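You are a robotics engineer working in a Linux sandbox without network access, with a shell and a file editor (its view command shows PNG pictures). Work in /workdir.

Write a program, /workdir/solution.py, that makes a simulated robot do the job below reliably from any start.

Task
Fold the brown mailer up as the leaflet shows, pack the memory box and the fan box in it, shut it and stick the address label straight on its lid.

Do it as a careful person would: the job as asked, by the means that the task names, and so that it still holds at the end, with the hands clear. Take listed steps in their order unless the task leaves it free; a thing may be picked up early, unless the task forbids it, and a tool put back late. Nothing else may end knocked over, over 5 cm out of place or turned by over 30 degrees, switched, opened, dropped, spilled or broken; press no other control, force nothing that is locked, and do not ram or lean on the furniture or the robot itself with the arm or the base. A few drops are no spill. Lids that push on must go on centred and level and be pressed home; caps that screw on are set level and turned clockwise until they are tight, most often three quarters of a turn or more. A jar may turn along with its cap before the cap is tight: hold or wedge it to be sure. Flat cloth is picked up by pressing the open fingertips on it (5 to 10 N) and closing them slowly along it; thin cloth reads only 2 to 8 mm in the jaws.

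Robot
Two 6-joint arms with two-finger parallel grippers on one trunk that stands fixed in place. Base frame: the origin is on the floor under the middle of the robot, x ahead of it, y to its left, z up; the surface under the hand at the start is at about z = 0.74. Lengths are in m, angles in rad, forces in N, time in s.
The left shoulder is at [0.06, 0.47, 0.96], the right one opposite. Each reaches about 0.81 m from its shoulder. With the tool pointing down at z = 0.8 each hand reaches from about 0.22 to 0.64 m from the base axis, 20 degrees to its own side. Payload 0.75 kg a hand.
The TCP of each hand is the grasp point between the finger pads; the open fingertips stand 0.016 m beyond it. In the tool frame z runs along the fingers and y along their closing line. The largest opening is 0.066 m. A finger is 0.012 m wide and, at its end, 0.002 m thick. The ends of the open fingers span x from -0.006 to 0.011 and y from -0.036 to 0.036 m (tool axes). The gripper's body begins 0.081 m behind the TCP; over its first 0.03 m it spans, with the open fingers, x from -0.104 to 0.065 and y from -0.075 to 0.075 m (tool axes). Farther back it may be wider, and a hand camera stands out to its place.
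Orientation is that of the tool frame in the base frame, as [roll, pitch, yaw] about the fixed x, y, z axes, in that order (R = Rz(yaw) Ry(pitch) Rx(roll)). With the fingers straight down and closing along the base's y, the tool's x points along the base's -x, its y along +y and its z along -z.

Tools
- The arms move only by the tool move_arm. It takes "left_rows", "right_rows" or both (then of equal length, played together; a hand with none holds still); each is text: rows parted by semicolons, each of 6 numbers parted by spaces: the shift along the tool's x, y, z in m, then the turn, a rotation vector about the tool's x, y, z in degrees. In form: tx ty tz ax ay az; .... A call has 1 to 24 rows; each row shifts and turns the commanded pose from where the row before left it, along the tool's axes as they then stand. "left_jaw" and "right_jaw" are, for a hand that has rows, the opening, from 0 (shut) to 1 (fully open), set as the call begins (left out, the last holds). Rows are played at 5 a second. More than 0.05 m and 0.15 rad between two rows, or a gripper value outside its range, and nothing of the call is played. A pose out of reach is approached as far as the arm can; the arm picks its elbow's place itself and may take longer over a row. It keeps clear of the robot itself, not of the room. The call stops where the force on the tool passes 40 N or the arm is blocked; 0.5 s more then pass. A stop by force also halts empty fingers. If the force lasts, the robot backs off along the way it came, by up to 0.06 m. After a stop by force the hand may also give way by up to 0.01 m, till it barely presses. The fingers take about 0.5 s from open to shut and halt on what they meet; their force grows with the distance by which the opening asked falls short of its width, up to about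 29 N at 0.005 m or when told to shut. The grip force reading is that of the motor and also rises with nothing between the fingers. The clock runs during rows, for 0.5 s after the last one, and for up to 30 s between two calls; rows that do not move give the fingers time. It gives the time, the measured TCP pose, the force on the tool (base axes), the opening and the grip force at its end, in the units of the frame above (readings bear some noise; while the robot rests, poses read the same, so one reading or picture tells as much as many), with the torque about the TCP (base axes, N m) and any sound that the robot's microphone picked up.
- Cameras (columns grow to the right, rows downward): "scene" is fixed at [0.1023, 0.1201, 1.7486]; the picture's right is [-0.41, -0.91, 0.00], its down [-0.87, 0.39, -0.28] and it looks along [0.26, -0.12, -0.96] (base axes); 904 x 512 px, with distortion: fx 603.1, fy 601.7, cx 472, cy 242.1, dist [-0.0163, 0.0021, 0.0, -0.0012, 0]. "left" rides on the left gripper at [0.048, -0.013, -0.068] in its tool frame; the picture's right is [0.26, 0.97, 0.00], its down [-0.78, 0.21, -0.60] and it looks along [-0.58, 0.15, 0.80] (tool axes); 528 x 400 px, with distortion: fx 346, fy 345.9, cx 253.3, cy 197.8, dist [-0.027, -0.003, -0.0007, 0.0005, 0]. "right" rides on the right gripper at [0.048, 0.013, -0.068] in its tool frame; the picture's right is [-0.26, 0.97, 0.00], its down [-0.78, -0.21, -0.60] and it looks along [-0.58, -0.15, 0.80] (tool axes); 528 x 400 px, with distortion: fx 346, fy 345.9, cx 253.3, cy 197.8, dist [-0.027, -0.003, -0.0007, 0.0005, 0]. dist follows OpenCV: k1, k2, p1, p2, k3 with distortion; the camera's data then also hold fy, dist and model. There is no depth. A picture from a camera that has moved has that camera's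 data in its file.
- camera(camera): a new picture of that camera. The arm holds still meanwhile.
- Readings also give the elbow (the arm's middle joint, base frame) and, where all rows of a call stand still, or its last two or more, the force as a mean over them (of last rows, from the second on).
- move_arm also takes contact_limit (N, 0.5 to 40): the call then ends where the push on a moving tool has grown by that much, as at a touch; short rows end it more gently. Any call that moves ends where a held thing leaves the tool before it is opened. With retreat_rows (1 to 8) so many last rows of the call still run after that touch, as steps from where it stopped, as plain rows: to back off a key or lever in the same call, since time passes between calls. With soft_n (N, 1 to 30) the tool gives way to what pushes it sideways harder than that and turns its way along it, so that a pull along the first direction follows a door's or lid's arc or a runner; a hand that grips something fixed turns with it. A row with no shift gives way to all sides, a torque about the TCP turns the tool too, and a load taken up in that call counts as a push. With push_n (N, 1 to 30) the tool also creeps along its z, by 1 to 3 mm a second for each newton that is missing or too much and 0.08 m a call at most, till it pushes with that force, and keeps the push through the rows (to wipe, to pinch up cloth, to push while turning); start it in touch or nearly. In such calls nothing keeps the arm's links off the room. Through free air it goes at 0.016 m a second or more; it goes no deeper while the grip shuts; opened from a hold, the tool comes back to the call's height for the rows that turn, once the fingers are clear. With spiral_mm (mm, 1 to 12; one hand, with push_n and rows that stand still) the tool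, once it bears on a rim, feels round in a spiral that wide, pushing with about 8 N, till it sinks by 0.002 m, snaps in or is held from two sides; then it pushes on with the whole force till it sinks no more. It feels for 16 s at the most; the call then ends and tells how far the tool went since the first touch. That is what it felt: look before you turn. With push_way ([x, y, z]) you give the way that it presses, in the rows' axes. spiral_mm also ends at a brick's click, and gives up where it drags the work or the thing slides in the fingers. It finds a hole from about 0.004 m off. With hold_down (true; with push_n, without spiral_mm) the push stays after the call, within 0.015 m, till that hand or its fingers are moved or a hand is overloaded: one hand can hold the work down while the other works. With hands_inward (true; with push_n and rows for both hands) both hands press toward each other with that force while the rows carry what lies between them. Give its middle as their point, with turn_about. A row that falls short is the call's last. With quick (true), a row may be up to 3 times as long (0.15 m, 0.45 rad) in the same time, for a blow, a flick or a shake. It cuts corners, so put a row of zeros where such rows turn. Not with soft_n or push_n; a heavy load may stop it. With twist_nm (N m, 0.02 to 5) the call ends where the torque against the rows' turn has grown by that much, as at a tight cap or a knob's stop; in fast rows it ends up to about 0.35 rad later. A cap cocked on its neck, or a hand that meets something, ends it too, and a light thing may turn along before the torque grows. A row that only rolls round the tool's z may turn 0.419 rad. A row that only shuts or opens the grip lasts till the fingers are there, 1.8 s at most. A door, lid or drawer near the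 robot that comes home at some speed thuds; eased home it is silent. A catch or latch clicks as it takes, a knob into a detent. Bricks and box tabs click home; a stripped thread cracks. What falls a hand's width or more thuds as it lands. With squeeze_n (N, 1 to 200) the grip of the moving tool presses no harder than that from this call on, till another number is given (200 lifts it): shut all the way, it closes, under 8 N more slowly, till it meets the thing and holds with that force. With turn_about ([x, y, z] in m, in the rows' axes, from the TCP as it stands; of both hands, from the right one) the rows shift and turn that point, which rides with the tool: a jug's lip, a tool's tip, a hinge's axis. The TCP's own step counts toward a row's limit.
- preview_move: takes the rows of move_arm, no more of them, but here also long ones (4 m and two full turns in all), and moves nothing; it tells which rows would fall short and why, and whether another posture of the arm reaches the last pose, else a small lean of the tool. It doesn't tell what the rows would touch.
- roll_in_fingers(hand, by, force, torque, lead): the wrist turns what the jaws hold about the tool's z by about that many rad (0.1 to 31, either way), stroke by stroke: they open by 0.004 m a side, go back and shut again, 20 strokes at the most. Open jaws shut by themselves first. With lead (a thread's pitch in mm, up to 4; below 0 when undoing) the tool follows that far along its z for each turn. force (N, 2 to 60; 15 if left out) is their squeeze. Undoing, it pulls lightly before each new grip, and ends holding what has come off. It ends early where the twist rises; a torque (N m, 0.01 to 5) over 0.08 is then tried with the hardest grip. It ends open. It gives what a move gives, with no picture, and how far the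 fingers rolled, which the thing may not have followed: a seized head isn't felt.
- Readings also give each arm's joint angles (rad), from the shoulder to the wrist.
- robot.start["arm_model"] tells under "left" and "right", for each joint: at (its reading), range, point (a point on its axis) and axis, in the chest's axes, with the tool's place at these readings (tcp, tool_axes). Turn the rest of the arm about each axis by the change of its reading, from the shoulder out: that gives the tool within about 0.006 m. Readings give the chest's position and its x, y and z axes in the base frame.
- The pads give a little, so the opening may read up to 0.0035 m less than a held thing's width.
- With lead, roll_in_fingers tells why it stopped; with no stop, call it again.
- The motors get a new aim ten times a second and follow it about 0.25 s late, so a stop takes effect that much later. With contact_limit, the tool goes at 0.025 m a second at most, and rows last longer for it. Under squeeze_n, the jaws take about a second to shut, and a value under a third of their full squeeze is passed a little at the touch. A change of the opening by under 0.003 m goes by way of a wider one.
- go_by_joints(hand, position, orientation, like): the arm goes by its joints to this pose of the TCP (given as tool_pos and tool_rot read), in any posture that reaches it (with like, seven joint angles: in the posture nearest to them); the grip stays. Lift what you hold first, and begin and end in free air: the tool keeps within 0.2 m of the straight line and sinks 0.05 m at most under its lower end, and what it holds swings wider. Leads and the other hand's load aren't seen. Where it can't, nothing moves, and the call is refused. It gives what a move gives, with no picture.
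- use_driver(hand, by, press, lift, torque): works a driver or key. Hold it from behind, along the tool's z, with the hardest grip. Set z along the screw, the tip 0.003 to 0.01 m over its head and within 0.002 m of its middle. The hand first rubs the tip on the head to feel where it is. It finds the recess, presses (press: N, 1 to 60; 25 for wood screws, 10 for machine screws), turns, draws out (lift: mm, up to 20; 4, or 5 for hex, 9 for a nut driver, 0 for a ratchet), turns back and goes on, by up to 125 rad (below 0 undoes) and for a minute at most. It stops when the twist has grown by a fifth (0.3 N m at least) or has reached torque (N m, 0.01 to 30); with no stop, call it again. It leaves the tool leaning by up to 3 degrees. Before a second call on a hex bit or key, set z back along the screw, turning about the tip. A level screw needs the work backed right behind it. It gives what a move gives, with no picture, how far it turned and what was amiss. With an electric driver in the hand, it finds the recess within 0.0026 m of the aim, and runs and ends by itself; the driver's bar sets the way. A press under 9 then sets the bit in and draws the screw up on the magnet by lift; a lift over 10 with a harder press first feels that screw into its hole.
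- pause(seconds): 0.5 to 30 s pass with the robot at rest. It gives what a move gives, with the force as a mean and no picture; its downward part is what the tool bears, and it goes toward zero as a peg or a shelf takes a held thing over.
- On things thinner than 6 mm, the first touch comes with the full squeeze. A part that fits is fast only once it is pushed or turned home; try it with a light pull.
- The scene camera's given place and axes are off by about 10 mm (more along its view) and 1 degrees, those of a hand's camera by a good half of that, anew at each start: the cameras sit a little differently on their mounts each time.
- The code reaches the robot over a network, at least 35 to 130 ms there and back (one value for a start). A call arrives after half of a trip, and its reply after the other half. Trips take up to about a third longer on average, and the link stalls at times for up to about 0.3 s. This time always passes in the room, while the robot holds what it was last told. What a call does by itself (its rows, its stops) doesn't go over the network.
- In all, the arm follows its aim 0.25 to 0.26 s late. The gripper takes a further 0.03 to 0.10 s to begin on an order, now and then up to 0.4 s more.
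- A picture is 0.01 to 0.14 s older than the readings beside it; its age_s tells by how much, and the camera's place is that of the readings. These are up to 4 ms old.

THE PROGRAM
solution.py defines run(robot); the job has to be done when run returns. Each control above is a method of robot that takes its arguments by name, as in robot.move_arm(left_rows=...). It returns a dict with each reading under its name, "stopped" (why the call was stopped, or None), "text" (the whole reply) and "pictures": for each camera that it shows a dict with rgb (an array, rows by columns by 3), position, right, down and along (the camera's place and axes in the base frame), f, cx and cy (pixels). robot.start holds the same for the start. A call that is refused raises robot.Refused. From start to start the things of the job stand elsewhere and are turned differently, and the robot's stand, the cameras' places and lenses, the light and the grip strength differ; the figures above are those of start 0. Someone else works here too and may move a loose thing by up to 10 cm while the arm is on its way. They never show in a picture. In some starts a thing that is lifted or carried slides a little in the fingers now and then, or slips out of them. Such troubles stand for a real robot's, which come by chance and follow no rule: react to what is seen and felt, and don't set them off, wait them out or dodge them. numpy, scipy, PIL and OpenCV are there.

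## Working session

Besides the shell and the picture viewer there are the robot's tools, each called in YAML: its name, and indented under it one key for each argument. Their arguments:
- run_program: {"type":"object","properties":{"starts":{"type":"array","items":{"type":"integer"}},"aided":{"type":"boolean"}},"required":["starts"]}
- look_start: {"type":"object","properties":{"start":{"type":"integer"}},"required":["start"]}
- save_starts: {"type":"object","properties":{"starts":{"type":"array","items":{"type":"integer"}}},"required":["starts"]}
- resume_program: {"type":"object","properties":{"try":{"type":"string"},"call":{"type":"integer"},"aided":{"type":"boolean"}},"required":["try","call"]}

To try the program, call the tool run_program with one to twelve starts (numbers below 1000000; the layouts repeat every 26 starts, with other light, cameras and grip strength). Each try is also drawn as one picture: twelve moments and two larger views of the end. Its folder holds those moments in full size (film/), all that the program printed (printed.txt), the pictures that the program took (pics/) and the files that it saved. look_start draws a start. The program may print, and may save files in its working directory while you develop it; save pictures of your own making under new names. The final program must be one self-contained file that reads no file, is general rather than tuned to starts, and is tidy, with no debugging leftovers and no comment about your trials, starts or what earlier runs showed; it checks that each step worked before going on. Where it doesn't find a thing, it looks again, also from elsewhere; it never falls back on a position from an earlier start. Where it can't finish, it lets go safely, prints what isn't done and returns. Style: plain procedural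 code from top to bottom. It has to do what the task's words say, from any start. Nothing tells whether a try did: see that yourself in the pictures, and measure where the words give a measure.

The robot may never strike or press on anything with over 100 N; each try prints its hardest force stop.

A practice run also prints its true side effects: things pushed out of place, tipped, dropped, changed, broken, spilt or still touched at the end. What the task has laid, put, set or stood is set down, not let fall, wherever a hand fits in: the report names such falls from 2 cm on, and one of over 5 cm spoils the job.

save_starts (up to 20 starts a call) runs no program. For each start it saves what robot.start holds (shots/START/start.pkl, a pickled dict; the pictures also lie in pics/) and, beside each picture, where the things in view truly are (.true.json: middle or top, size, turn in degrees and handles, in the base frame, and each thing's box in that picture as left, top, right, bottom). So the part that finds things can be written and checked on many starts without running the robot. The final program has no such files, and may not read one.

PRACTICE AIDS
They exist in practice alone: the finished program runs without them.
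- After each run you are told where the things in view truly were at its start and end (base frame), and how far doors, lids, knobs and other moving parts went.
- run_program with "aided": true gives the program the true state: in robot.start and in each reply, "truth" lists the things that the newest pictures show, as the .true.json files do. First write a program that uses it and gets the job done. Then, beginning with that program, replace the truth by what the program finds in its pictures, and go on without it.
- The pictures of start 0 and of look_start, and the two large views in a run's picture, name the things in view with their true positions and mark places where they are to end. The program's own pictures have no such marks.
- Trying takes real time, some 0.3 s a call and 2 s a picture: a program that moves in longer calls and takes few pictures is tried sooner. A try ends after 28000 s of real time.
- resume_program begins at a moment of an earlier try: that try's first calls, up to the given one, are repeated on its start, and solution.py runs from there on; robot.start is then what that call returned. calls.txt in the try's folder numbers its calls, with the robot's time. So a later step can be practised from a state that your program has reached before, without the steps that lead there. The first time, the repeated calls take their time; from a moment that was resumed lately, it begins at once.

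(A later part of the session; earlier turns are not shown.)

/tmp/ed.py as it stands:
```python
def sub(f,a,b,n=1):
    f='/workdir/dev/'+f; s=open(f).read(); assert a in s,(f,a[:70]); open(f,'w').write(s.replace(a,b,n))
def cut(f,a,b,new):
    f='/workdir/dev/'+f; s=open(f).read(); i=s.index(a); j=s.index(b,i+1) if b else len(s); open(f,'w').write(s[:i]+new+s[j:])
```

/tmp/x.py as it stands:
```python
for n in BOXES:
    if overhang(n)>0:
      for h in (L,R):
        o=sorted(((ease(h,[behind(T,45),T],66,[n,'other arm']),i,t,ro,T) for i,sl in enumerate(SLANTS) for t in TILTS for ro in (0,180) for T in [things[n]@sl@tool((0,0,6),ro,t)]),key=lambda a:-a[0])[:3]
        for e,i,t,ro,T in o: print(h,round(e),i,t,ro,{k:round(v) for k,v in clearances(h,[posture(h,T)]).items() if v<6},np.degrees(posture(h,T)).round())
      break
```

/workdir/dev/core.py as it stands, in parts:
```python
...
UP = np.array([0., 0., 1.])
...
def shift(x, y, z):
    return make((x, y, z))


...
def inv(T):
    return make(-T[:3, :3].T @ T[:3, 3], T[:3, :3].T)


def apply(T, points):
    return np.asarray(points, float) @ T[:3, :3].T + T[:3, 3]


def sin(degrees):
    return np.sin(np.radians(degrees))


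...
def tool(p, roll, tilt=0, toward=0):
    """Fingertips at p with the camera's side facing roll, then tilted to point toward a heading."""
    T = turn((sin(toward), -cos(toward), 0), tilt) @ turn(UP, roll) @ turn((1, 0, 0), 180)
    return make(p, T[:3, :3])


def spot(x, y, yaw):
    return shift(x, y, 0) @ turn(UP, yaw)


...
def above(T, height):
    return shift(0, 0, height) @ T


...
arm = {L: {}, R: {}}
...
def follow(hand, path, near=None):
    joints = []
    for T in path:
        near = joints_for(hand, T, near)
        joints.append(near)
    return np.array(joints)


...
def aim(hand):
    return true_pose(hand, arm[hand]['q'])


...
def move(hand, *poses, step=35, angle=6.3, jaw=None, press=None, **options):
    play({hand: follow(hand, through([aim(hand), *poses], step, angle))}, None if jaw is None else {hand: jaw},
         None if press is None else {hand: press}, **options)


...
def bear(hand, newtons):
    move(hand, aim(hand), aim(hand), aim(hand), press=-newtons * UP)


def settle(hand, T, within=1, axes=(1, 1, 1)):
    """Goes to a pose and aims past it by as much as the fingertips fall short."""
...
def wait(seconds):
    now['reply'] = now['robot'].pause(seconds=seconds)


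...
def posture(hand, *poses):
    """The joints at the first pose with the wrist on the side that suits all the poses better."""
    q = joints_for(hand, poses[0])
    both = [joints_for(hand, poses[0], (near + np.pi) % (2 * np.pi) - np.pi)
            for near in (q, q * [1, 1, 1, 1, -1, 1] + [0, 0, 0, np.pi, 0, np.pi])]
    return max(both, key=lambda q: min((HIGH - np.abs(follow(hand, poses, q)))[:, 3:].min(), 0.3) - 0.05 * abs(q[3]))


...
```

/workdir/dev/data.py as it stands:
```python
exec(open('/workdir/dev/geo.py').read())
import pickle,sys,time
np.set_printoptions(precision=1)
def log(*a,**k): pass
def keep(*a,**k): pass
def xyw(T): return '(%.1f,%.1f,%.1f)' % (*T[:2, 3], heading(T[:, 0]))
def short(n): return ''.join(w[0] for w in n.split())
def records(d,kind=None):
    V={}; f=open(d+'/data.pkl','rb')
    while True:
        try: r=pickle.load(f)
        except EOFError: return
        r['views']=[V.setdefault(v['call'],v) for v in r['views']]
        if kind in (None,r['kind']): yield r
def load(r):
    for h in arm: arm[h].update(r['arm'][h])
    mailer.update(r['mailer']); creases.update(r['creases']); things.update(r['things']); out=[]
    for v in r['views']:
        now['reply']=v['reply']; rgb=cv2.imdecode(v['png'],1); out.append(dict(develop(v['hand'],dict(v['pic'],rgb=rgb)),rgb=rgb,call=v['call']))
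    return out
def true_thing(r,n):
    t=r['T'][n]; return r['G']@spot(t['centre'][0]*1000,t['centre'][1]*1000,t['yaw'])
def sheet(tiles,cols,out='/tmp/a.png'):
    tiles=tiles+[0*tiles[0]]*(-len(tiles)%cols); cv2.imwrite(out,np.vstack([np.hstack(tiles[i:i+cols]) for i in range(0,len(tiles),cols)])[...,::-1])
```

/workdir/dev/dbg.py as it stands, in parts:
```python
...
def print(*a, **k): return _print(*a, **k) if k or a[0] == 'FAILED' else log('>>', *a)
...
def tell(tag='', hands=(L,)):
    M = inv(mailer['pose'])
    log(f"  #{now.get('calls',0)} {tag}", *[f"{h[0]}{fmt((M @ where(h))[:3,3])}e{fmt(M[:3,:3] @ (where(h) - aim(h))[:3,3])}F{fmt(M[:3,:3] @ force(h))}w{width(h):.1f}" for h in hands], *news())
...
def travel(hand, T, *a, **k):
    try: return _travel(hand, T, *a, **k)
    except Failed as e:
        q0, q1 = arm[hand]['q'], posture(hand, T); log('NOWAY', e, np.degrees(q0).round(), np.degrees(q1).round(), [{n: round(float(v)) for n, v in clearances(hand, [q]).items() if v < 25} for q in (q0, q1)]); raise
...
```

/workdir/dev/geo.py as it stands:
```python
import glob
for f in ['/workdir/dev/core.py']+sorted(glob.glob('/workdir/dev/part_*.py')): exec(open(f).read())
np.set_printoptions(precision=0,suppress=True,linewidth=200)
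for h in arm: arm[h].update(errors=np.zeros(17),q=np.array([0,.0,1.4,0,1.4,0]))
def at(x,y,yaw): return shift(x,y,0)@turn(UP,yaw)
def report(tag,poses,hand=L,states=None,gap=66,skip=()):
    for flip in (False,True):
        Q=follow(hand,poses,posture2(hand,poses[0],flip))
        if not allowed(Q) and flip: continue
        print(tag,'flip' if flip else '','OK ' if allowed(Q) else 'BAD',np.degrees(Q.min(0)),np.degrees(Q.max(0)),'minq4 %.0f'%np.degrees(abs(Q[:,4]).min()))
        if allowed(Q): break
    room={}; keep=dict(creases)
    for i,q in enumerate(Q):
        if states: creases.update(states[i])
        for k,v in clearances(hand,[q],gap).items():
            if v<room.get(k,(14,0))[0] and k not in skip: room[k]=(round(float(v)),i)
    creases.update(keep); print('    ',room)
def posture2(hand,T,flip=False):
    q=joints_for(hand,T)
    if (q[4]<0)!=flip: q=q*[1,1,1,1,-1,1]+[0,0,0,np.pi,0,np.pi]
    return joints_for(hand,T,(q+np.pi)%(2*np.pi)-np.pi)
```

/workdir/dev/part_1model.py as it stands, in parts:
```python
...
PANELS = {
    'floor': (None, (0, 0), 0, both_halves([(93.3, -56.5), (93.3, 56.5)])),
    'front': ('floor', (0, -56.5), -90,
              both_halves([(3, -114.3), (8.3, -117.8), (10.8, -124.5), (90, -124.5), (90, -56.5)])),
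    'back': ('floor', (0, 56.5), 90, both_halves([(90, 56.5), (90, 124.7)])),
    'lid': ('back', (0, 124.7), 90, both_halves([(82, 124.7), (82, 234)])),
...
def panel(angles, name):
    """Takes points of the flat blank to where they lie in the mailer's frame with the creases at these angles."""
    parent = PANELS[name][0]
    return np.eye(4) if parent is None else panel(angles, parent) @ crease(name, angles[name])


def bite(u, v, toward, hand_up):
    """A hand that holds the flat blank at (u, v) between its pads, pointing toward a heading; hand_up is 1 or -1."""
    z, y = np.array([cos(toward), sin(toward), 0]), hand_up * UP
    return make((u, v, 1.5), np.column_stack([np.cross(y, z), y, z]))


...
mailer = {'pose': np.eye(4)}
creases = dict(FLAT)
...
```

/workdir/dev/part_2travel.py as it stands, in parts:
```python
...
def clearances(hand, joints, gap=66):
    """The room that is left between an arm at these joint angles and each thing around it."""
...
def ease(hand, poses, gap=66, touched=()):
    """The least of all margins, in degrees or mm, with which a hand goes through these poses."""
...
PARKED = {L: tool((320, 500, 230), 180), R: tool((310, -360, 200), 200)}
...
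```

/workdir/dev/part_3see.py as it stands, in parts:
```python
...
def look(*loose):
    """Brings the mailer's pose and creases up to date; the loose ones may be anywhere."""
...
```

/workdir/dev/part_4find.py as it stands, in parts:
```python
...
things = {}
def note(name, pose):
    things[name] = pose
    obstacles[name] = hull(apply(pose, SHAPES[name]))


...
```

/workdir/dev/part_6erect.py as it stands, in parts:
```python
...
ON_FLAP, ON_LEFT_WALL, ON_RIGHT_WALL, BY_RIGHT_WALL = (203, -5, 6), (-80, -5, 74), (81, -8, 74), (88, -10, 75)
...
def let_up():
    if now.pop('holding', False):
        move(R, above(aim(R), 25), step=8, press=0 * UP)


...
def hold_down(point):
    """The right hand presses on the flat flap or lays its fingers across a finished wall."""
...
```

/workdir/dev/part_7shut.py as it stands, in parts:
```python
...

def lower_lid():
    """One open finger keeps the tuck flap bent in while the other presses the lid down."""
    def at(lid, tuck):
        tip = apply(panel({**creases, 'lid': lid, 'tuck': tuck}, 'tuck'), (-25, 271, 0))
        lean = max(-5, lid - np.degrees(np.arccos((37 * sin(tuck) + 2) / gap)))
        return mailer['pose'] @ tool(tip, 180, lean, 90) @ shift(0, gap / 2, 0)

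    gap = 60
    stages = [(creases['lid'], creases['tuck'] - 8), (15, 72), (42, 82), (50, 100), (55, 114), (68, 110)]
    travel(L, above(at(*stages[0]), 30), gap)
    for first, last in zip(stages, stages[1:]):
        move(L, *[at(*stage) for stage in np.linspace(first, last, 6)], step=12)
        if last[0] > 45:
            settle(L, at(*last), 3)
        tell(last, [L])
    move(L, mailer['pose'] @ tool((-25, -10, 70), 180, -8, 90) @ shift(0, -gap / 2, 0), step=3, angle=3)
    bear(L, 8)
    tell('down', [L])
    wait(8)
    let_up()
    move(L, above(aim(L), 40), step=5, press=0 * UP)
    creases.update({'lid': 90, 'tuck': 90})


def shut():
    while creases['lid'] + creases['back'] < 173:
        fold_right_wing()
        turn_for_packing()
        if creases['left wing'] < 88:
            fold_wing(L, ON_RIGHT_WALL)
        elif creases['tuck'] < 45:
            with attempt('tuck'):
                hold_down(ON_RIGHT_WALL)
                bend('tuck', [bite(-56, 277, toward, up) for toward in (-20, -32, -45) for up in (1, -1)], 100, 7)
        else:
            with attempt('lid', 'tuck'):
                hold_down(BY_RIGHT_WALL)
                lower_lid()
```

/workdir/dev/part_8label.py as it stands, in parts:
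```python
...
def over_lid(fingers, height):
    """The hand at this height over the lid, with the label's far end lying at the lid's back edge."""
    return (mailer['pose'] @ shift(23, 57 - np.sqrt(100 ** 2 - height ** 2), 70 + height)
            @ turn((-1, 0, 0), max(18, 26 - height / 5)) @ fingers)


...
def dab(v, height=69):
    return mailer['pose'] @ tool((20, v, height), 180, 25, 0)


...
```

View /tmp/a.png

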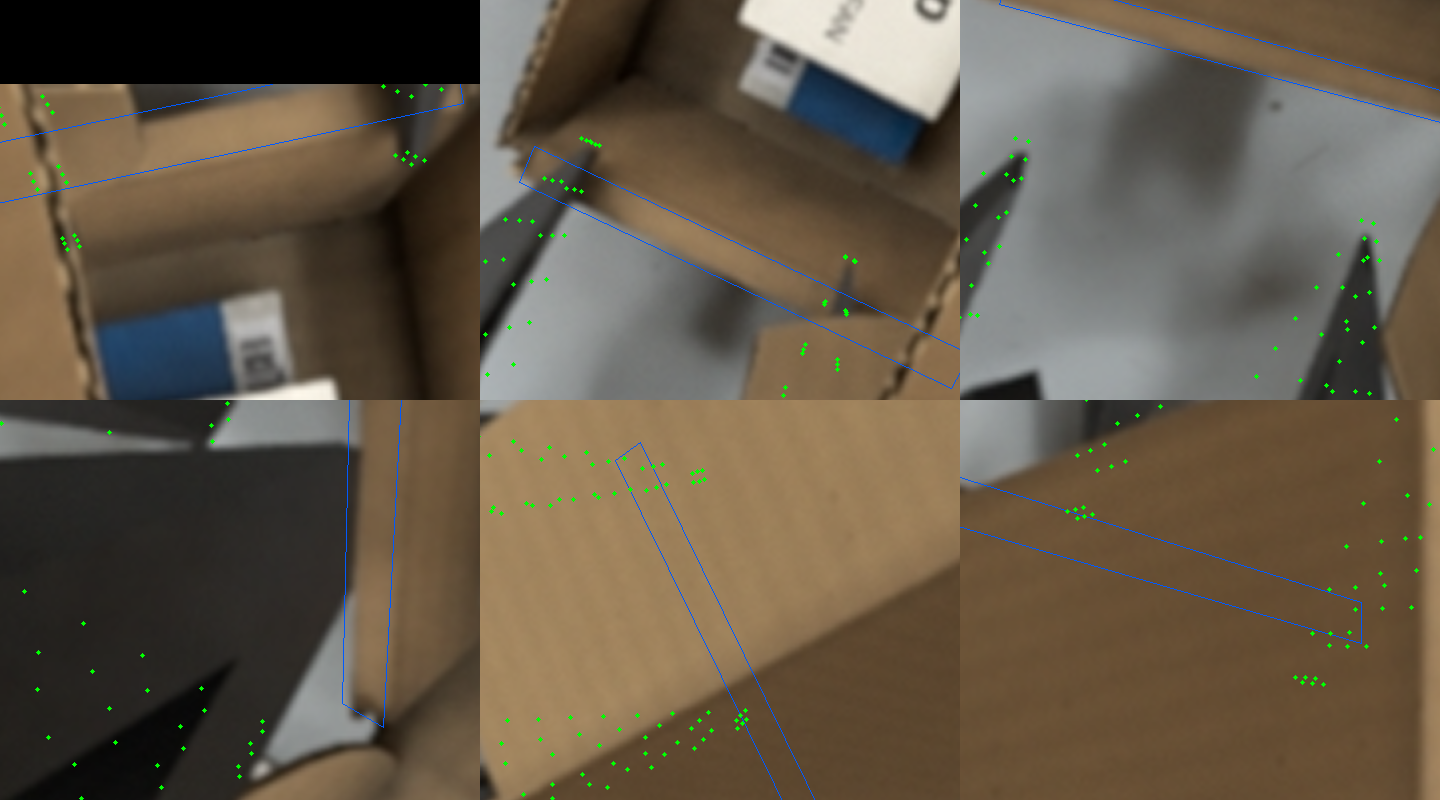

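```bash
cd /workdir && cd dev && python3 - <<'E'
from ed import *
cut('part_7shut.py','def lower_lid():','def shut():','''def lower_lid():
    """The open fingers straddle the fold: one keeps the tuck flap bent in while the other presses the lid down."""
    def at(lid, tuck, reach):
        tip = apply(panel({**creases, 'back': 88, 'lid': lid + 2, 'tuck': tuck}, 'tuck'), (-20, 234 + reach, 0))
        lean = max(-10, lid - np.degrees(np.arccos((reach * sin(tuck) + 2) / gap)))
        return mailer['pose'] @ tool(tip, 180, lean, 90) @ shift(0, gap / 2, 0)

    def on_lid(lid, lean):
        tip = apply(panel({**creases, 'back': 90, 'lid': lid}, 'lid'), (-20, 191, 0))
        return mailer['pose'] @ tool(tip, 180, lean, 90) @ shift(0, -gap / 2, 0)

    gap = 50
    stages = [(creases['lid'] + creases['back'] - 90, creases['tuck'] - 8, 33), (10, 75, 33), (16, 92, 36), (28, 104, 42),
              (45, 112, 42), (55, 113, 42), (65, 109, 42)]
    travel(L, above(at(*stages[0]), 30), gap, [at(*stage) for stage in stages])
    for first, last in zip(stages, stages[1:]):
        move(L, *[at(*stage) for stage in np.linspace(first, last, 6)], step=12)
        if last[0] > 40:
            settle(L, at(*last), 3)
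        tell(last, [L])
    move(L, on_lid(68, 14), step=3, angle=3)
    tell('on lid', [L])
    move(L, on_lid(80, 0), on_lid(91, -10), step=3, angle=3)
    bear(L, 8)
    tell('down', [L])
    wait(8)
    let_up()
    move(L, above(aim(L), 40), step=5, press=0 * UP)
    creases.update({'lid': 90, 'tuck': 90})


''')
sub('part_7shut.py','''                hold_down(BY_RIGHT_WALL)
''','''                hold_down(BY_RIGHT_WALL)
                look()
''')
E
cat ed.py; cat > /tmp/q.py <<'E'
exec(open('/workdir/dev/data.py').read())
r=[r for r in records('/workdir/runs/061_start43','track') if r['calls']==507][0]; load(r)
gap=50
def at(lid, tuck, reach):
    tip = apply(panel({**creases, 'back': 88, 'lid': lid + 2, 'tuck': tuck}, 'tuck'), (-20, 234 + reach, 0))
    lean = max(-10, lid - np.degrees(np.arccos((reach * sin(tuck) + 2) / gap)))
    return mailer['pose'] @ tool(tip, 180, lean, 90) @ shift(0, gap / 2, 0)
def on_lid(lid, lean):
    tip = apply(panel({**creases, 'back': 90, 'lid': lid}, 'lid'), (-20, 191, 0))
    return mailer['pose'] @ tool(tip, 180, lean, 90) @ shift(0, -gap / 2, 0)
st=[(-5,50,33),(10, 75, 33), (16, 92, 36), (28, 104, 42),(45, 112, 42), (55, 113, 42), (65, 109, 42)]
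P=[at(*s) for s in st]+[on_lid(68,14),on_lid(80,0),on_lid(91,-10)]
for T,q in zip(P,follow(L,P,posture(L,*P))):
    M=inv(mailer['pose'])@T; c=clearances(L,[q],gap)
    print(apply(M,[(0,-25,0),(0,25,0)])[:,1:].ravel(),np.degrees(q).round(),{k:round(c[k]) for k in('platform','own arm','other arm')})
E
python3 /tmp/q.py; cat part_8label.py part_9run.py
```

```text
def sub(f,a,b,n=1):
    f='/workdir/dev/'+f; s=open(f).read(); assert a in s,(f,a[:70]); open(f,'w').write(s.replace(a,b,n))
def cut(f,a,b,new):
    f='/workdir/dev/'+f; s=open(f).read(); i=s.index(a); j=s.index(b,i+1) if b else len(s); open(f,'w').write(s[:i]+new+s[j:])


# ---------------------------------------------------------------- the label

LABELLING = spot(390, 170, -72)


def push_to_labelling():
    fingers = tool((-101, 0, 25), 180, 25, 0)
    while not lies_at(LABELLING):
        with attempt('floor'):
            stand_back()
            travel(L, mailer['pose'] @ shift(-15, 0, 0) @ fingers, 66)
            move(L, *[T @ fingers for T in through([mailer['pose'], mailer['pose'], LABELLING], 6, 2)], step=6)
            move(L, behind(aim(L), 40))
            mailer['pose'] = LABELLING


def at_label_end(fingers, pitch, lift, gap):
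    """The lower finger under the label's free end, which it has bent up by the angle lift."""
    end = things['feeder'] @ shift(5, -33 - 24 * cos(lift), 75 + 24 * sin(lift))
    return end @ turn((-1, 0, 0), pitch) @ shift(0, 11, gap / 2) @ fingers


def peeling(fingers, pitch, last):
    """The poses with which the hand gets under the label's end, bends it up, and draws the label off."""
    under = at_label_end(fingers, pitch, -5, 36)
    ahead = make(-15 * things['feeder'][:3, 1]) @ under
    return ([above(ahead, 27), ahead, under],
            [at_label_end(fingers, pitch, lift, 36) for lift in np.linspace(5, pitch - 5, 7)],
            [things['feeder'] @ shift(5, v, 75) @ turn((-1, 0, 0), angle) @ shift(0, -46 - v, 1.5) @ fingers
             for angle, v in np.linspace((pitch, -33), (last, 62), 16)])


def over_lid(fingers, height):
    """The hand at this height over the lid, with the label's far end lying at the lid's back edge."""
    return (mailer['pose'] @ shift(23, 57 - np.sqrt(100 ** 2 - height ** 2), 70 + height)
            @ turn((-1, 0, 0), max(18, 26 - height / 5)) @ fingers)


def peel_label():
    """Peels the label off by its free end; tells how the fingers stand to it."""
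    def margin(way):
        courses = through(sum(peeling(*way), []), 8, 3), [over_lid(way[0], height) for height in (50, 5)]
        return min(*[ease(R, poses, 36, ['feeder', 'other arm', *PANELS]) for poses in courses], 10)

    stances = [shift(0, 0, -1.5) @ bite(0, 0, toward, hand_up) for toward in (120, 133, 106, 94) for hand_up in (1, -1)]
    fingers, pitch, last = max(((stance, *angles) for angles in product((55, 60, 65), (36, 52))
                                for stance in stances), key=margin)
    (over, ahead, under), lifting, drawing = peeling(fingers, pitch, last)
    log('peel', heading(fingers[:, 2]), pitch, last, margin((fingers, pitch, last)))
    travel(R, over, 36, through([over, ahead, under, *lifting, *drawing], 8, 3))
    move(R, ahead, step=6)
    settle(R, under, 1.5)
    move(R, *lifting)
    for gap in (26, 16, 7):
        move(R, at_label_end(fingers, pitch, pitch - 5, gap), step=3, jaw=gap)
    grip(R, 0)
    tell('label gripped', [R])
    move(R, *drawing, above(drawing[-1], 25), step=4)
    arm[R]['load'] = apply(inv(fingers), skin((-43, 33), (0, 100), (-25, 0)))
    return fingers


def dab(v, height=69):
    return mailer['pose'] @ tool((20, v, height), 180, 25, 0)


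def see_label(pose):
    view = view_of(L, apply(pose, solid(oblong(-60, 60, -80, 80), 0)), (220, 270), 15)
    score, seen = search([view], 'label', pose, 25, 18)
    seen_thing('label', score, seen, [view], pose)
    if score < LOOKS['label'][1]:
        raise Failed('the label is not seen')
    return seen


def lay_label(fingers):
    """Lowers the label onto the lid, far end first; the left hand holds it there while the right one lets go."""
    hover = above(over_lid(fingers, 50), 20)
    travel(R, above(hover, 25))
    settle(R, hover)
    seen = see_label(mailer['pose'] @ shift(18, 57, 90) @ turn((-1, 0, 0), 30) @ shift(0, -57, 0))
    travel(L, behind(dab(20), 90), 20)
    settle(R, above(hover, -12))
    move(R, *[over_lid(fingers, height) for height in (50, 40, 30, 20, 10, 5)], step=3)
    tell('laid', [R])
    arm[R]['load'] = np.zeros((0, 3))
    move(L, dab(20, 80))
    move(L, dab(20), step=4)
    bear(L, 6)
    grip(R, 14)
    move(R, make(-22 * mailer['pose'][:3, 1] + 3 * UP) @ aim(R), step=3)
    move(R, above(aim(R), 40))
    move(L, dab(20, 82), step=5, press=0 * UP)


def press_label():
    for v in (-10, -20, -30, 0, 10, 30):
        move(L, dab(v, 82), jaw=40)
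        move(L, dab(v), step=5)
        bear(L, 5)
        move(L, dab(v, 82), step=7, press=0 * UP)


def stick_label():
    while not locate(R, 'feeder'):
        pass
    lay_label(peel_label())
    park(R)
    press_label()
    look('lid')
    see_label(mailer['pose'] @ shift(20, 0, 70))


# ---------------------------------------------------------------- the job

STEPS = [(find_mailer, 'find the mailer'),
         (find_things, 'find the boxes and the label'),
         (make_room, 'make room for folding'),
         (fold_front, 'fold the front wall'),
         (fold_back, 'fold the back wall'),
         (fold_left_ears, 'fold the left ears'),
         (fold_left_side, 'fold the left side'),
         (fold_right_ears, 'fold the right ears'),
         (fold_right_side, 'fold the right side'),
         (fold_right_wing, 'fold the right wing'),
         (pack, 'pack the boxes'),
         (shut, 'shut the lid'),
         (push_to_labelling, 'bring the mailer to the label'),
         (stick_label, 'stick the label on')]


def run(robot):
    begin(robot)
    for done, (step, _) in enumerate(STEPS):
        now['tries'] = 12
        try:
            step()
        except (Failed, robot.Refused) as trouble:
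            print('Stopped: %s. Not done: %s.' % (trouble, '; '.join(text for _, text in STEPS[done:])))
            for hand in arm:
                take_over(hand)
                back_off(hand)
            break
    for hand in arm:
        with suppress(Failed, robot.Refused):
            park(hand)Traceback (most recent call last):
  File "/tmp/q.py", line 15, in <module>
    print(apply(M,[(0,-25,0),(0,25,0)])[:,1:].ravel(),np.degrees(q).round(),{k:round(c[k]) for k in('platform','own arm','other arm')})
                                                                               ~~~~~^^^^^^
OverflowError: cannot convert float infinity to integer
```

```bash
cd /workdir && sed -i 's/round(c\[k\])/round(min(c[k],99))/' /tmp/q.py && python3 /tmp/q.py; cat dev/m; cat dev/mock.py
```

```text
[ 46.1 202.9  95.4 194.3] [ 30.  26.  74.  -1.  90. -69.] {'platform': 99, 'own arm': 99, 'other arm': 99}
[  7.2 181.7  56.4 173. ] [ 32.  20.  88.  -0.  82. -68.] {'platform': 99, 'own arm': 99, 'other arm': 99}
[ -5.9 165.   43.3 156.3] [ 33.  19.  93.  -0.  78. -68.] {'platform': 99, 'own arm': 99, 'other arm': 31}
[-24.6 139.2  25.3 136.4] [ 35.  14. 105.  -3.  65. -65.] {'platform': 99, 'own arm': 99, 'other arm': 15}
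[-36.2 108.9  13.  117.5] [ 40.   8. 120. -12.  44. -54.] {'platform': 99, 'own arm': 99, 'other arm': 11}
[-40.9  91.6   6.3 108.2] [ 44.   6. 128. -26.  32. -38.] {'platform': 96, 'own arm': 99, 'other arm': 8}
[-46.1  74.2  -3.4 100.4] [ 50.   6. 138. -66.  24.   6.] {'platform': 59, 'own arm': 99, 'other arm': 25}
[-52.9  83.8  -4.4  95.9] [ 43.   8. 127. -18.  35. -45.] {'platform': 93, 'own arm': 99, 'other arm': 9}
[-58.5  82.7  -8.5  82.7] [ 39.  14. 118.  -4.  49. -60.] {'platform': 99, 'own arm': 99, 'other arm': 11}
[-59.1  78.7  -9.8  70. ] [ 36.  20. 111.   1.  59. -66.] {'platform': 99, 'own arm': 99, 'other arm': 9}
#!/bin/bash
# m "<layouts>" flags
cd /workdir; L=$1; shift; [ "$L" = all ] && L=$(seq 0 25)
for s in $L; do echo $s; done | OMP_NUM_THREADS=1 OPENBLAS_NUM_THREADS=1 xargs -P2 -I{} python3 dev/mock.py {} "$@" | sed 's/mock ok \[\]//; s/ s [0-9]* pics cpu/\//' | cut -c1-420
# dry run: an ideal robot in an ideal world. mock.py start [V: draw pictures of the blank for the calibration] 
import sys, pickle, json, runpy, os, time, inspect, numpy as np, cv2
from scipy.spatial.transform import Rotation as Rot
s = int(sys.argv[1]); VIS = 'V' in sys.argv
G = runpy.run_path('/workdir/solution.py')['run'].__globals__; globals().update({k: v for k, v in G.items() if not k.startswith('__') and k != 's'})
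TT = {}
for c in ['scene', 'left', 'right']:
    for t in json.load(open(f'/workdir/shots/{s}/pics/000_{c}.true.json'))['things']: TT[t['name']] = t
tp = lambda n: spot(TT[n]['centre'][0] * 1000, TT[n]['centre'][1] * 1000, TT[n]['yaw'])
LEAF = json.load(open('/workdir/dev/leaflets.json')) if os.path.exists('/workdir/dev/leaflets.json') else {}
class Robot:
    class Refused(Exception): pass
    def __init__(self):
        self.start = pickle.load(open(f'/workdir/shots/{s}/start.pkl', 'rb')); self.r = {k: v for k, v in self.start.items() if k not in ('arm_model', 'pictures')}; self.n = 0
    def move_arm(self, **k):
        r = self.r = dict(self.r)
        for h in ('left', 'right'):
            if h + '_rows' not in k: continue
            T = make(np.array(r[h + '_tool_pos']) * 1000 - [0, 0, 740], Rot.from_euler('xyz', r[h + '_tool_rot']).as_matrix()); q = np.delete(r[h + '_joint angles'], 2)
            rows = k[h + '_rows'].split(';')
            for row in rows:
                v = np.array(row.split(), float); assert np.linalg.norm(v[:3]) < .05 and np.linalg.norm(v[3:]) < 8.59, v
                T = T @ make(v[:3] * 1000, spin(np.radians(v[3:]))); q0 = q; q = backward(h, T, q)
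                if abs(q - q0).max() > .45: print('JUMP', h, np.degrees(q0).round(), np.degrees(q).round())
            r[h + '_tool_pos'] = list((T[:3, 3] + [0, 0, 740]) / 1000); r[h + '_tool_rot'] = list(Rot.from_matrix(T[:3, :3]).as_euler('xyz')); r[h + '_joint angles'] = list(np.insert(q, 2, 0))
            if h + '_jaw' in k: r[h + '_width'] = max(k[h + '_jaw'] * .066, now.get('thick', 0) / 1000)
        r['clock'] += .5 + .2 * len(rows); r['heard'] = 'click, click' if k.get('squeeze_n') == 12 else None
        return r
    def go_by_joints(self, hand, position, orientation, like):
        r = self.r = dict(self.r); r[hand + '_tool_pos'] = position; r[hand + '_tool_rot'] = orientation; r[hand + '_joint angles'] = like; return r
    def pause(self, seconds): self.r['clock'] += seconds; return self.r
    def camera(self, camera):
        self.n += 1; h = camera; p = dict(self.start['pictures'][h]); C = read_pose(h) @ arm[h]['mount']
        p.update(position=(C[:3, 3] + [0, 0, 740]) / 1000, right=C[:3, 0], down=C[:3, 1], along=C[:3, 2], dist=np.zeros(5))
        if VIS:
            v = G['_develop'](h, p); m = silhouette(v, inv(G['camera'](v, ERR[h])) @ tp('brown mailer'), FLAT)[..., None]; p['rgb'] = np.uint8(m * (160, 130, 100) + (1 - m) * 120)
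        return dict(pictures={h: p})
ERR = {h: np.random.default_rng(s + len(h)).normal(size=17) * SPREAD for h in arm}
print = _print
os.makedirs(f'/tmp/m{s}', exist_ok=True); os.chdir(f'/tmp/m{s}'); open('log.txt', 'w')
r = Robot(); G['MOCK'] = True
def calibrate():
    mailer.update(pose=tp('brown mailer'), brown=1.2); park(R); park(L); v = picture(L); return [dict(v, over=tool((0, 0, 400), 0))] * 4
if not VIS: G['calibrate'] = calibrate
_match = match; G['match'] = lambda v, n, *a: (1, spot(*json.load(open('/workdir/dev/tables.json'))[str(s)], 0)) if n == 'table' else _match(v, n, *a)
def fake_search(views, name, near, reach, swing=180):
    if name in things or name == 'label': return 1, (near if reach < 200 else things[name])
    return 1, tp(TNAME.get(name, name))
G.update(search=fake_search, find_leaflet=lambda v: (1, spot(*LEAF[str(s)])), track=lambda *a: (1, mailer['pose'], dict(creases)), where=aim, confirm=lambda *a: True, in_hand=lambda *a: True)
if 'F' in sys.argv: G['look'] = lambda *a: None
_grip = grip
def grip(h, gap, **k): _grip(h, gap, **k); return 8
G['grip'] = grip
_play = play; told = {}
def play(joints, *a, **k):
    for h, Q in joints.items():
        gap = (a[0] or {}).get(h, width(h)) if a else width(h)
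        c = {n: round(float(v)) for n, v in clearances(h, Q[::-2], gap).items() if v < (-2 if n == 'table' else (0 if 'P' in sys.argv else -99) if n in PANELS else -99 if n in BOXES and 'B' not in sys.argv else 3)}
        d = max(np.linalg.norm(apply(true_pose(h, q), (0, 0, -217)) - SHOULDER[h]) for q in Q)
        if d > 580: c['wrist'] = -round(d)
        if min((Q - LOW).min(), (HIGH - Q).min()) < float(os.environ.get('QM', 2.6)) / 57.3: c['q%d' % np.minimum(Q - LOW, HIGH - Q).min(0).argmin()] = round(np.degrees(min((Q - LOW).min(), (HIGH - Q).min())))
        if 'Y' in sys.argv and h == L:
            P = np.vstack([arm_points(h, q, gap) for q in Q]); P = P[(P[:, 2] < 125) & (P[:, 0] > 400)]; c.pop('beyond', 0)
            if len(P) and P[:, 1].max() > 590: p = P[P[:, 1].argmax()].round(); c['Y'] = -float(p[1] + p[0] / 1e3 + p[2] / 1e6).__round__(6)
        if c and 'calibrate' not in [f.function for f in inspect.stack()[1:7]] and c.get('other arm', -99) < float(os.environ.get('OA', -20)):
            key = h[0] + ':' + '<'.join([f.function for f in inspect.stack()[1:9] if f.function not in ('move', 'run', '<module>', 'travel', 'until', '<lambda>', 'grip', 'settle', 'bear')][:2]); o = told.setdefault(key, {})
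            for n, v in c.items(): o[n] = min(v, o.get(n, 999))
    return _play(joints, *a, **k)
G['play'] = play
_carry = carry; _drag = drag
def swept(*places):
    P = np.vstack([apply(T @ panel(creases, n), RIMS[n][0]) for T in through([mailer['pose'], *places], 10, 3) for n in PANELS])
    for n in SHAPES:
        d = outside(P, obstacles[n]).min()
        if d < 10 and things[n][2, 3] < 1: told.setdefault('SWEPT ' + inspect.stack()[2].function, {})[n] = round(d)
def carry(*p): swept(*p); _carry(*p)
def drag(p): swept(p); told['drag'] = round(apart(p, mailer['pose'])); _drag(p)
_set = set_down
def set_down(h, n, hold, p): told['sets'] = told.get('sets', '') + h[0] + n[0] + ' '; _set(h, n, hold, p)
if 'DY' in os.environ: _lo = left_out; G['left_out'] = lambda: _lo() @ turn(UP, float(os.environ['DY']))
G.update(carry=carry, drag=drag, set_down=set_down)
try: G['run'](r); print(s, 'mock ok', [l[:70] for l in open('log.txt') if l.startswith(('>>', 'NO'))][:4], round(r.r['clock']), 's', r.n, 'pics cpu %.0f' % time.process_time(), str(told).replace("'", ''))
except Exception as e: print(s, repr(e), str(told).replace("'", ''), list(dict.fromkeys(l[:90].strip() for l in open('log.txt') if l.startswith(('>>', 'NO'))))[:3] if isinstance(e, Failed) else open('log.txt').read()[-400:])
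if 'X' in sys.argv: exec(open('/tmp/x.py').read())
```

```bash
cd /workdir && dev/b - 061_start43:prelid 054_start26:fold_left_ears && dev/m "17" F
```

```text
00:08:43
17  768/ 10 {sets: lm rf lf }runs/061_start43/state_prelid.pkl clock 1105.6 ['512', '1105.6', 's']
runs/054_start26/state_fold_left_ears.pkl clock 540.9 ['256', '540.9', 's']
```

resume_program:
  try: "061_start43"
  call: 512
  aided: true

```text
start 43: the program ran to its end; ended at 1342 s after 124 calls; force stops 0; side effects: none; picture: runs/062_start43/film.png
truly, at the start (base frame, m): brown mailer middle [0.418, 0.257, 0.741], turned -78.0 degrees; memory box middle [0.375, -0.023, 0.748], turned -9.0 degrees; brown mailer inside top [0.422, 0.258, 0.743], turned -78.0 degrees; fan box middle [0.352, -0.138, 0.751], turned 154.0 degrees; address label middle [0.38, -0.269, 0.815], turned -83.0 degrees; brown mailer right front ear middle [0.354, 0.126, 0.741], turned to -0.0 degrees (shut 90.0, open 0.0); brown mailer front wall middle [0.33, 0.238, 0.741], turned to 0.0 degrees (shut 90.0, open 0.0); brown mailer right outer wall middle [0.444, 0.132, 0.741], turned to -0.0 degrees (shut 90.0, open 0.0); brown mailer right wall top middle [0.452, 0.095, 0.741], turned to 0.0 degrees (shut 90.0, open 0.0); brown mailer right inner wall middle [0.459, 0.059, 0.741], turned to 0.0 degrees (shut 90.0, open 0.0); brown mailer left front ear middle [0.308, 0.351, 0.741], turned to -0.0 degrees (shut 90.0, open 0.0); label feeder middle [0.405, -0.266, 0.777], turned -83.0 degrees; brown mailer right back ear middle [0.529, 0.162, 0.741], turned to 0.0 degrees (shut 90.0, open 0.0); brown mailer back wall middle [0.507, 0.275, 0.741], turned to -0.0 degrees (shut 90.0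, open 0.0); brown mailer left outer wall middle [0.392, 0.382, 0.741], turned to -0.0 degrees (shut 90.0, open 0.0); brown mailer left wall top middle [0.385, 0.418, 0.741], turned to 0.0 degrees (shut 90.0, open 0.0)
truly, at the end (base frame, m): address label middle [0.38, -0.269, 0.815], turned -83.0 degrees; brown mailer lid middle [0.384, 0.133, 0.81], turned to 89.6 degrees (shut 90.0, open 0.0); brown mailer left wall top middle [0.363, 0.22, 0.809], turned to 93.3 degrees (shut 90.0, open 0.0); brown mailer left lid wing middle [0.367, 0.21, 0.785], turned to 95.0 degrees (shut 90.0, open 0.0); brown mailer back wall middle [0.438, 0.144, 0.776], turned to 89.5 degrees (shut 90.0, open 0.0); brown mailer right wall top middle [0.402, 0.044, 0.809], turned to 94.5 degrees (shut 90.0, open 0.0); brown mailer left inner wall middle [0.364, 0.216, 0.776], turned to 86.1 degrees (shut 90.0, open 0.0); brown mailer left outer wall middle [0.362, 0.223, 0.776], turned to 89.6 degrees (shut 90.0, open 0.0); brown mailer tuck flap middle [0.33, 0.121, 0.781], turned to 89.3 degrees (shut 90.0, open 0.0); brown mailer left front ear middle [0.329, 0.213, 0.776], turned to 89.5 degrees (shut 90.0, open 0.0); brown mailer right lid wing middle [0.401, 0.055, 0.785], turned to 95.0 degrees (shut 90.0, open 0.0); label feeder middle [0.405, -0.266, 0.777], turned -83.0 degrees; brown mailer front wall middle [0.324, 0.119, 0.775], turned to 85.2 degrees (shut 90.0, open 0.0); brown mailer right inner wall middle [0.401, 0.048, 0.776], turned to 84.9 degrees (shut 90.0, open 0.0); brown mailer right outer wall middle [0.402, 0.041, 0.776], turned to 89.6 degrees (shut 90.0, open 0.0); brown mailer right front ear middle [0.368, 0.037, 0.776], turned to 89.5 degrees (shut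 90.0, open 0.0)
truly, parts that move: brown mailer right front ear turns from 90 (shut) to 0 (open) degrees: -0 at the start, -0 to 89.6 on the way, 89.5 at the end; brown mailer front wall turns from 90 (shut) to 0 (open) degrees: 0 at the start, 0 to 85.3 on the way, 85.2 at the end; brown mailer right outer wall turns from 90 (shut) to 0 (open) degrees: -0 at the start, -0 to 89.7 on the way, 89.6 at the end; brown mailer right wall top turns from 90 (shut) to 0 (open) degrees: 0 at the start, 0 to 95 on the way, 94.5 at the end; brown mailer right inner wall turns from 90 (shut) to 0 (open) degrees: 0 at the start, 0 to 99.1 on the way, 84.9 at the end; brown mailer left front ear turns from 90 (shut) to 0 (open) degrees: -0 at the start, -0 to 89.5 on the way, 89.5 at the end; brown mailer right back ear turns from 90 (shut) to 0 (open) degrees: 0 at the start, 0 to 89.6 on the way, 89.5 at the end; brown mailer back wall turns from 90 (shut) to 0 (open) degrees: -0 at the start, -0 to 89.5 on the way, 89.5 at the end
FAILED push_to_labelling
```

```bash
cd /workdir && cut -c1-170 runs/062_start43/log.txt | grep -v '^    \|File' | head -50
```

```text
#518 look 0.70 0.4s moved (-0.3,4.0,2.4) err (0.4,1.1,-0.2)t0 l=5/-1 
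#524 look 0.78 2.1s moved (-0.4,3.4,2.6) err (0.3,0.5,-0.0)t0 b=81/85 l=6/-1 
  #526 (10, 75, 33) l(-23,37,180)e(-3,5,3)F(3,10,2)w49.7 l=12 t=76
  #527 (16, 92, 36) l(-23,23,165)e(-3,4,4)F(2,8,3)w49.7 l=15 t=92
  #528 (28, 104, 42) l(-20,3,141)e(-0,3,3)F(2,6,2)w49.8 l=27 t=105
  #531 (45, 112, 42) l(-19,-10,115)e(1,4,5)F(4,5,4)w50.5 l=44 t=115
  #534 (55, 113, 42) l(-19,-16,102)e(1,4,4)F(2,5,3)w50.6 l=54
  !! 535 {'stopped': 'stopped in row 4 (left hand): the held thing left the tool; the commanded pose is now the measured one'}
  !! 536 {'stopped': 'stopped in row 3 (left hand): the held thing left the tool; the commanded pose is now the measured one'}
  !! 537 {'stopped': 'stopped in row 3 (left hand): the held thing left the tool; the commanded pose is now the measured one'}
  #541 (65, 109, 42) l(-18,-25,87)e(5,7,7)F(2,2,3)w50.5 M(1,5,-2)t0 l=67 t=105
  #542 on lid l(-18,-23,96)e(2,5,6)F(-4,-6,1)w49.9 M(1,5,-2)t0 l=64 t=100
  #544 down l(-16,-28,78)e(4,6,4)F(2,1,5)w49.6 M(1,5,-2)t0 l=89 t=90
#553 look 0.86 0.5s moved (2.1,5.2,-1.7) err (0.8,0.6,0.3)t0 b=90 l=85/90 t=94/89 
MARK shut 554 clock 1175 cpu 5 pics 81
#565 look 0.86 0.5s moved (12.0,-10.5,-9.2) err (0.6,1.2,0.4)t0 l=82/90 t=94/89 
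#574 look 0.80 0.5s moved (15.9,-12.1,-8.4) err (0.8,0.7,0.2)t0 l=85/90 t=94/89 
#584 look 0.82 0.4s moved (19.3,-13.4,-8.0) err (0.2,-0.4,-0.4)t0 t=94/89 
#595 look 0.84 0.5s moved (22.0,-13.5,-7.4) err (0.9,0.3,0.2)t0 t=94/89 
#605 look 0.81 0.4s moved (26.0,-13.2,-6.7) err (0.8,0.7,-0.0)t0 l=83/90 t=94/89 
#615 look 0.79 0.4s moved (29.8,-13.3,-6.1) err (1.4,0.6,-0.5)t0 l=85/90 t=94/89 
#625 look 0.83 0.4s moved (32.7,-14.1,-5.8) err (1.3,-0.3,-0.2)t0 l=84/90 t=94/89 
#635 look 0.78 0.5s moved (34.9,-14.1,-5.0) err (0.4,0.7,0.6)t0 l=85/90 t=94/89 
<run_path>.Failed: it did not work in several tries
```

View /workdir/runs/062_start43/film.png

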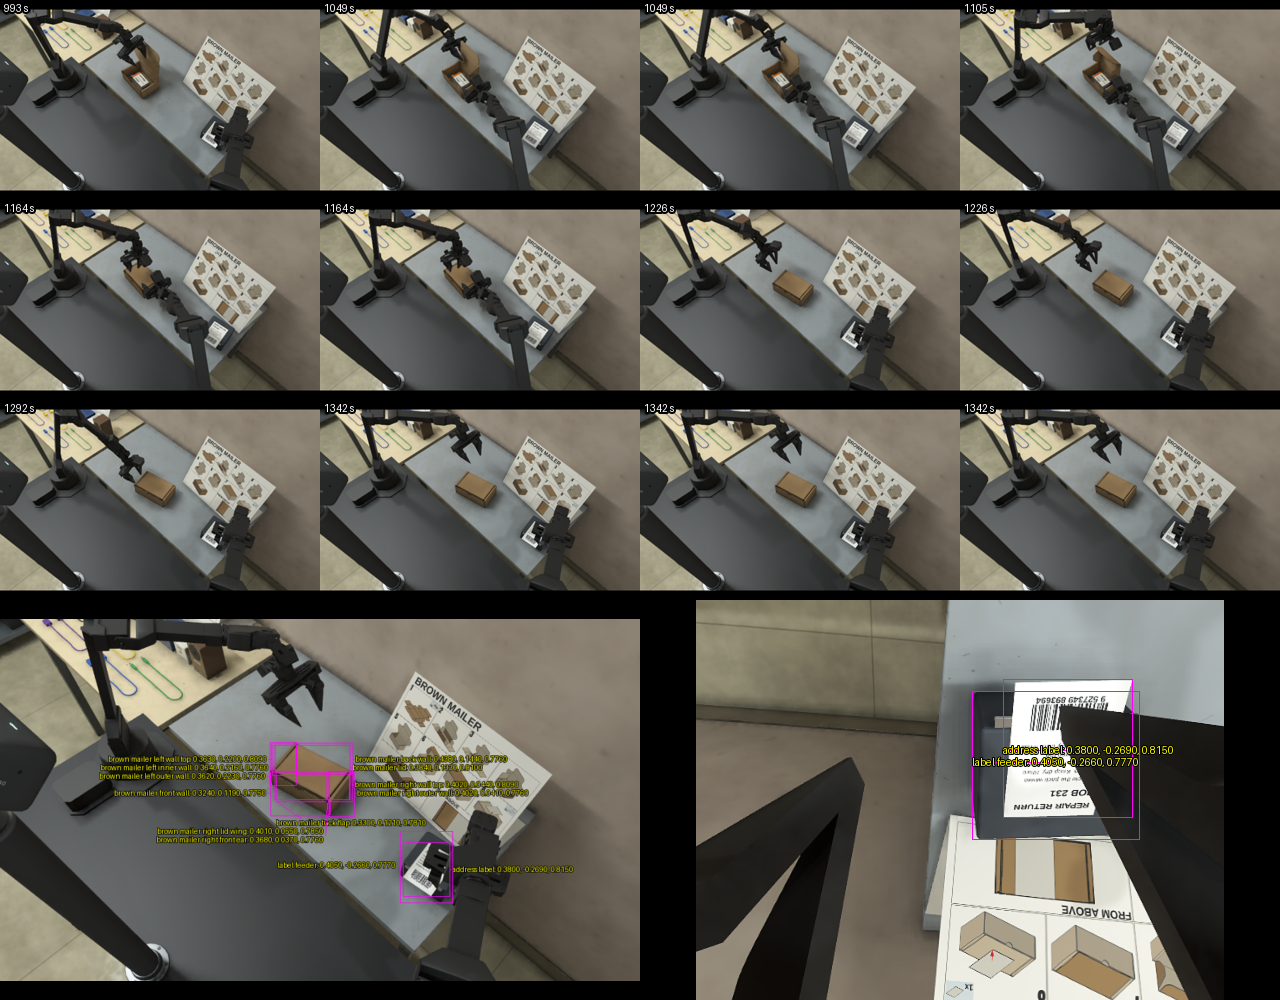

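```bash
cd /workdir && cat > /tmp/q.py <<'E'
exec(open('/workdir/dev/data.py').read())
r=[r for r in records('/workdir/runs/062_start43','track') if r['calls']==565][0]; load(r)
arm[L]['q']=posture(L,PARKED[L])
for n in ('leaflet','feeder'): note(n,things[n])
for tw in (120,133,106,94):
  print('toward',tw)
  for x,y in ((360,140),(390,140),(420,140),(360,170),(390,170),(420,170),(390,200)):
    row=[]
    for yaw in (-95,-88,-81,-74,-67,-60):
        mailer['pose']=spot(x,y,yaw)
        row.append('/'.join('%4.0f'%ease(R,[over_lid(shift(0,0,-1.5)@bite(0,0,tw,up),h) for h in (50,5)],14,['other arm',*PANELS]) for up in (1,-1)))
    print((x,y),*row,'| L %.0f'%ease(L,[dab(-30),dab(30,82)],40,['other arm',*PANELS]))
E
python3 /tmp/q.py; for s in 0 3 5 9 12 17 20 22; do grep -h peel /tmp/m$s/log.txt; done;  cat /tmp/m*/log.txt | grep peel | awk '{printf "%d/%d/%d/%.0f ",$2,$3,$4,$5}'
```

```text
toward 120
(360, 140)  -12/ -12   -7/  -7   -2/  -1    5/   5   16/  11   25/  14 | L 22
(390, 140)   -0/  -0    6/   6   12/  12   21/  20   23/  23   24/  24 | L 25
(420, 140)   11/  12   17/  17   19/  19   21/  21   22/  22   22/  22 | L 28
(360, 170)  -12/ -12   -7/  -7   -2/  -1    5/   5   16/  11   22/  14 | L 20
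(390, 170)   -0/  -0    6/   6   12/  12   19/  19   20/  20   20/  20 | L 23
(420, 170)    9/   8   13/  12   15/  15   17/  17   18/  18   18/  19 | L 26
(390, 200)   -0/-101    6/   6   12/  12   15/  14   16/  16   17/  17 | L 22
toward 133
(360, 140)  -12/ -12   -5/  -7    2/   1   14/  12   24/  17   23/  21 | L 22
(390, 140)   -2/  -2    7/   7   17/  16   22/  22   22/  22   21/  22 | L 25
(420, 140)   11/  11   19/  19   20/  20   20/  21   20/  20   19/  20 | L 28
(360, 170)  -12/ -12   -5/  -7    2/   1   14/  12   21/  17   20/  20 | L 20
(390, 170)   -2/  -2    7/   7   17/  16   19/  19   19/  19   18/  19 | L 23
(420, 170)   11/  11   15/  15   16/  16   17/  17   17/  17   16/  16 | L 26
(390, 200)   -2/  -2    7/   7   14/  14   15/  15   15/  15   14/  15 | L 22
toward 106
(360, 140)  -12/ -12  -12/ -12   -6/  -8    1/  -1    6/   5   15/   7 | L 22
(390, 140)    1/   2    6/   5    9/   9   14/  13   21/  17   24/  19 | L 25
(420, 140)    6/   3   12/  11   16/  15   19/  18   21/  20   22/  22 | L 28
(360, 170) -105/-110  -12/ -12   -6/  -8    1/  -1    6/   5   15/   7 | L 20
(390, 170) -108/-114    6/   4    9/   9   14/  13   18/  17   20/  19 | L 23
(420, 170) -113/-119    4/   1   10/   9   14/  13   17/  16   18/  18 | L 26
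(390, 200) -137/-137 -111/-117    5/   1   10/   9   13/  13   16/  15 | L 22
toward 94
(360, 140) -117/-128  -12/-101  -12/ -12   -4/  -6    2/  -2    5/  -2 | L 22
(390, 140) -122/-137    1/-103    7/   6    9/   9   14/  12   20/  12 | L 25
(420, 140) -133/-137 -102/-107    9/   8   14/  13   17/  16   20/  19 | L 28
(360, 170) -137/-137 -119/-130  -12/-102   -4/  -6    2/  -2    5/  -2 | L 20
(390, 170) -137/-137 -124/-137 -101/-105    9/   8   14/  12   17/  12 | L 23
(420, 170) -137/-137 -137/-137 -104/-109    8/   6   12/  11   15/  15 | L 26
(390, 200) -137/-137 -137/-137 -129/-137 -104/-108    8/   6   12/  11 | L 22
peel 94.0 55 36 10
peel 119.99999999999999 55 36 10
peel 94.0 60 52 10
peel 119.99999999999999 55 36 10
peel 94.0 60 36 10
peel 119.99999999999999 55 36 10
peel 106.0 55 36 10
peel 119.99999999999999 55 36 10
94/55/36/10 119/55/36/10 119/55/36/10 119/55/36/10 94/60/36/10 119/55/36/10 119/55/36/10 94/60/36/10 119/55/36/10 119/55/36/10 94/60/36/10 119/55/36/10 119/55/36/10 106/55/36/10 133/55/36/10 119/55/36/10 119/55/36/10 119/55/36/10 119/55/36/10 119/55/36/10 119/55/36/10 94/60/52/10 119/55/36/10 119/55/36/10 94/60/36/10 119/55/36/10 
```

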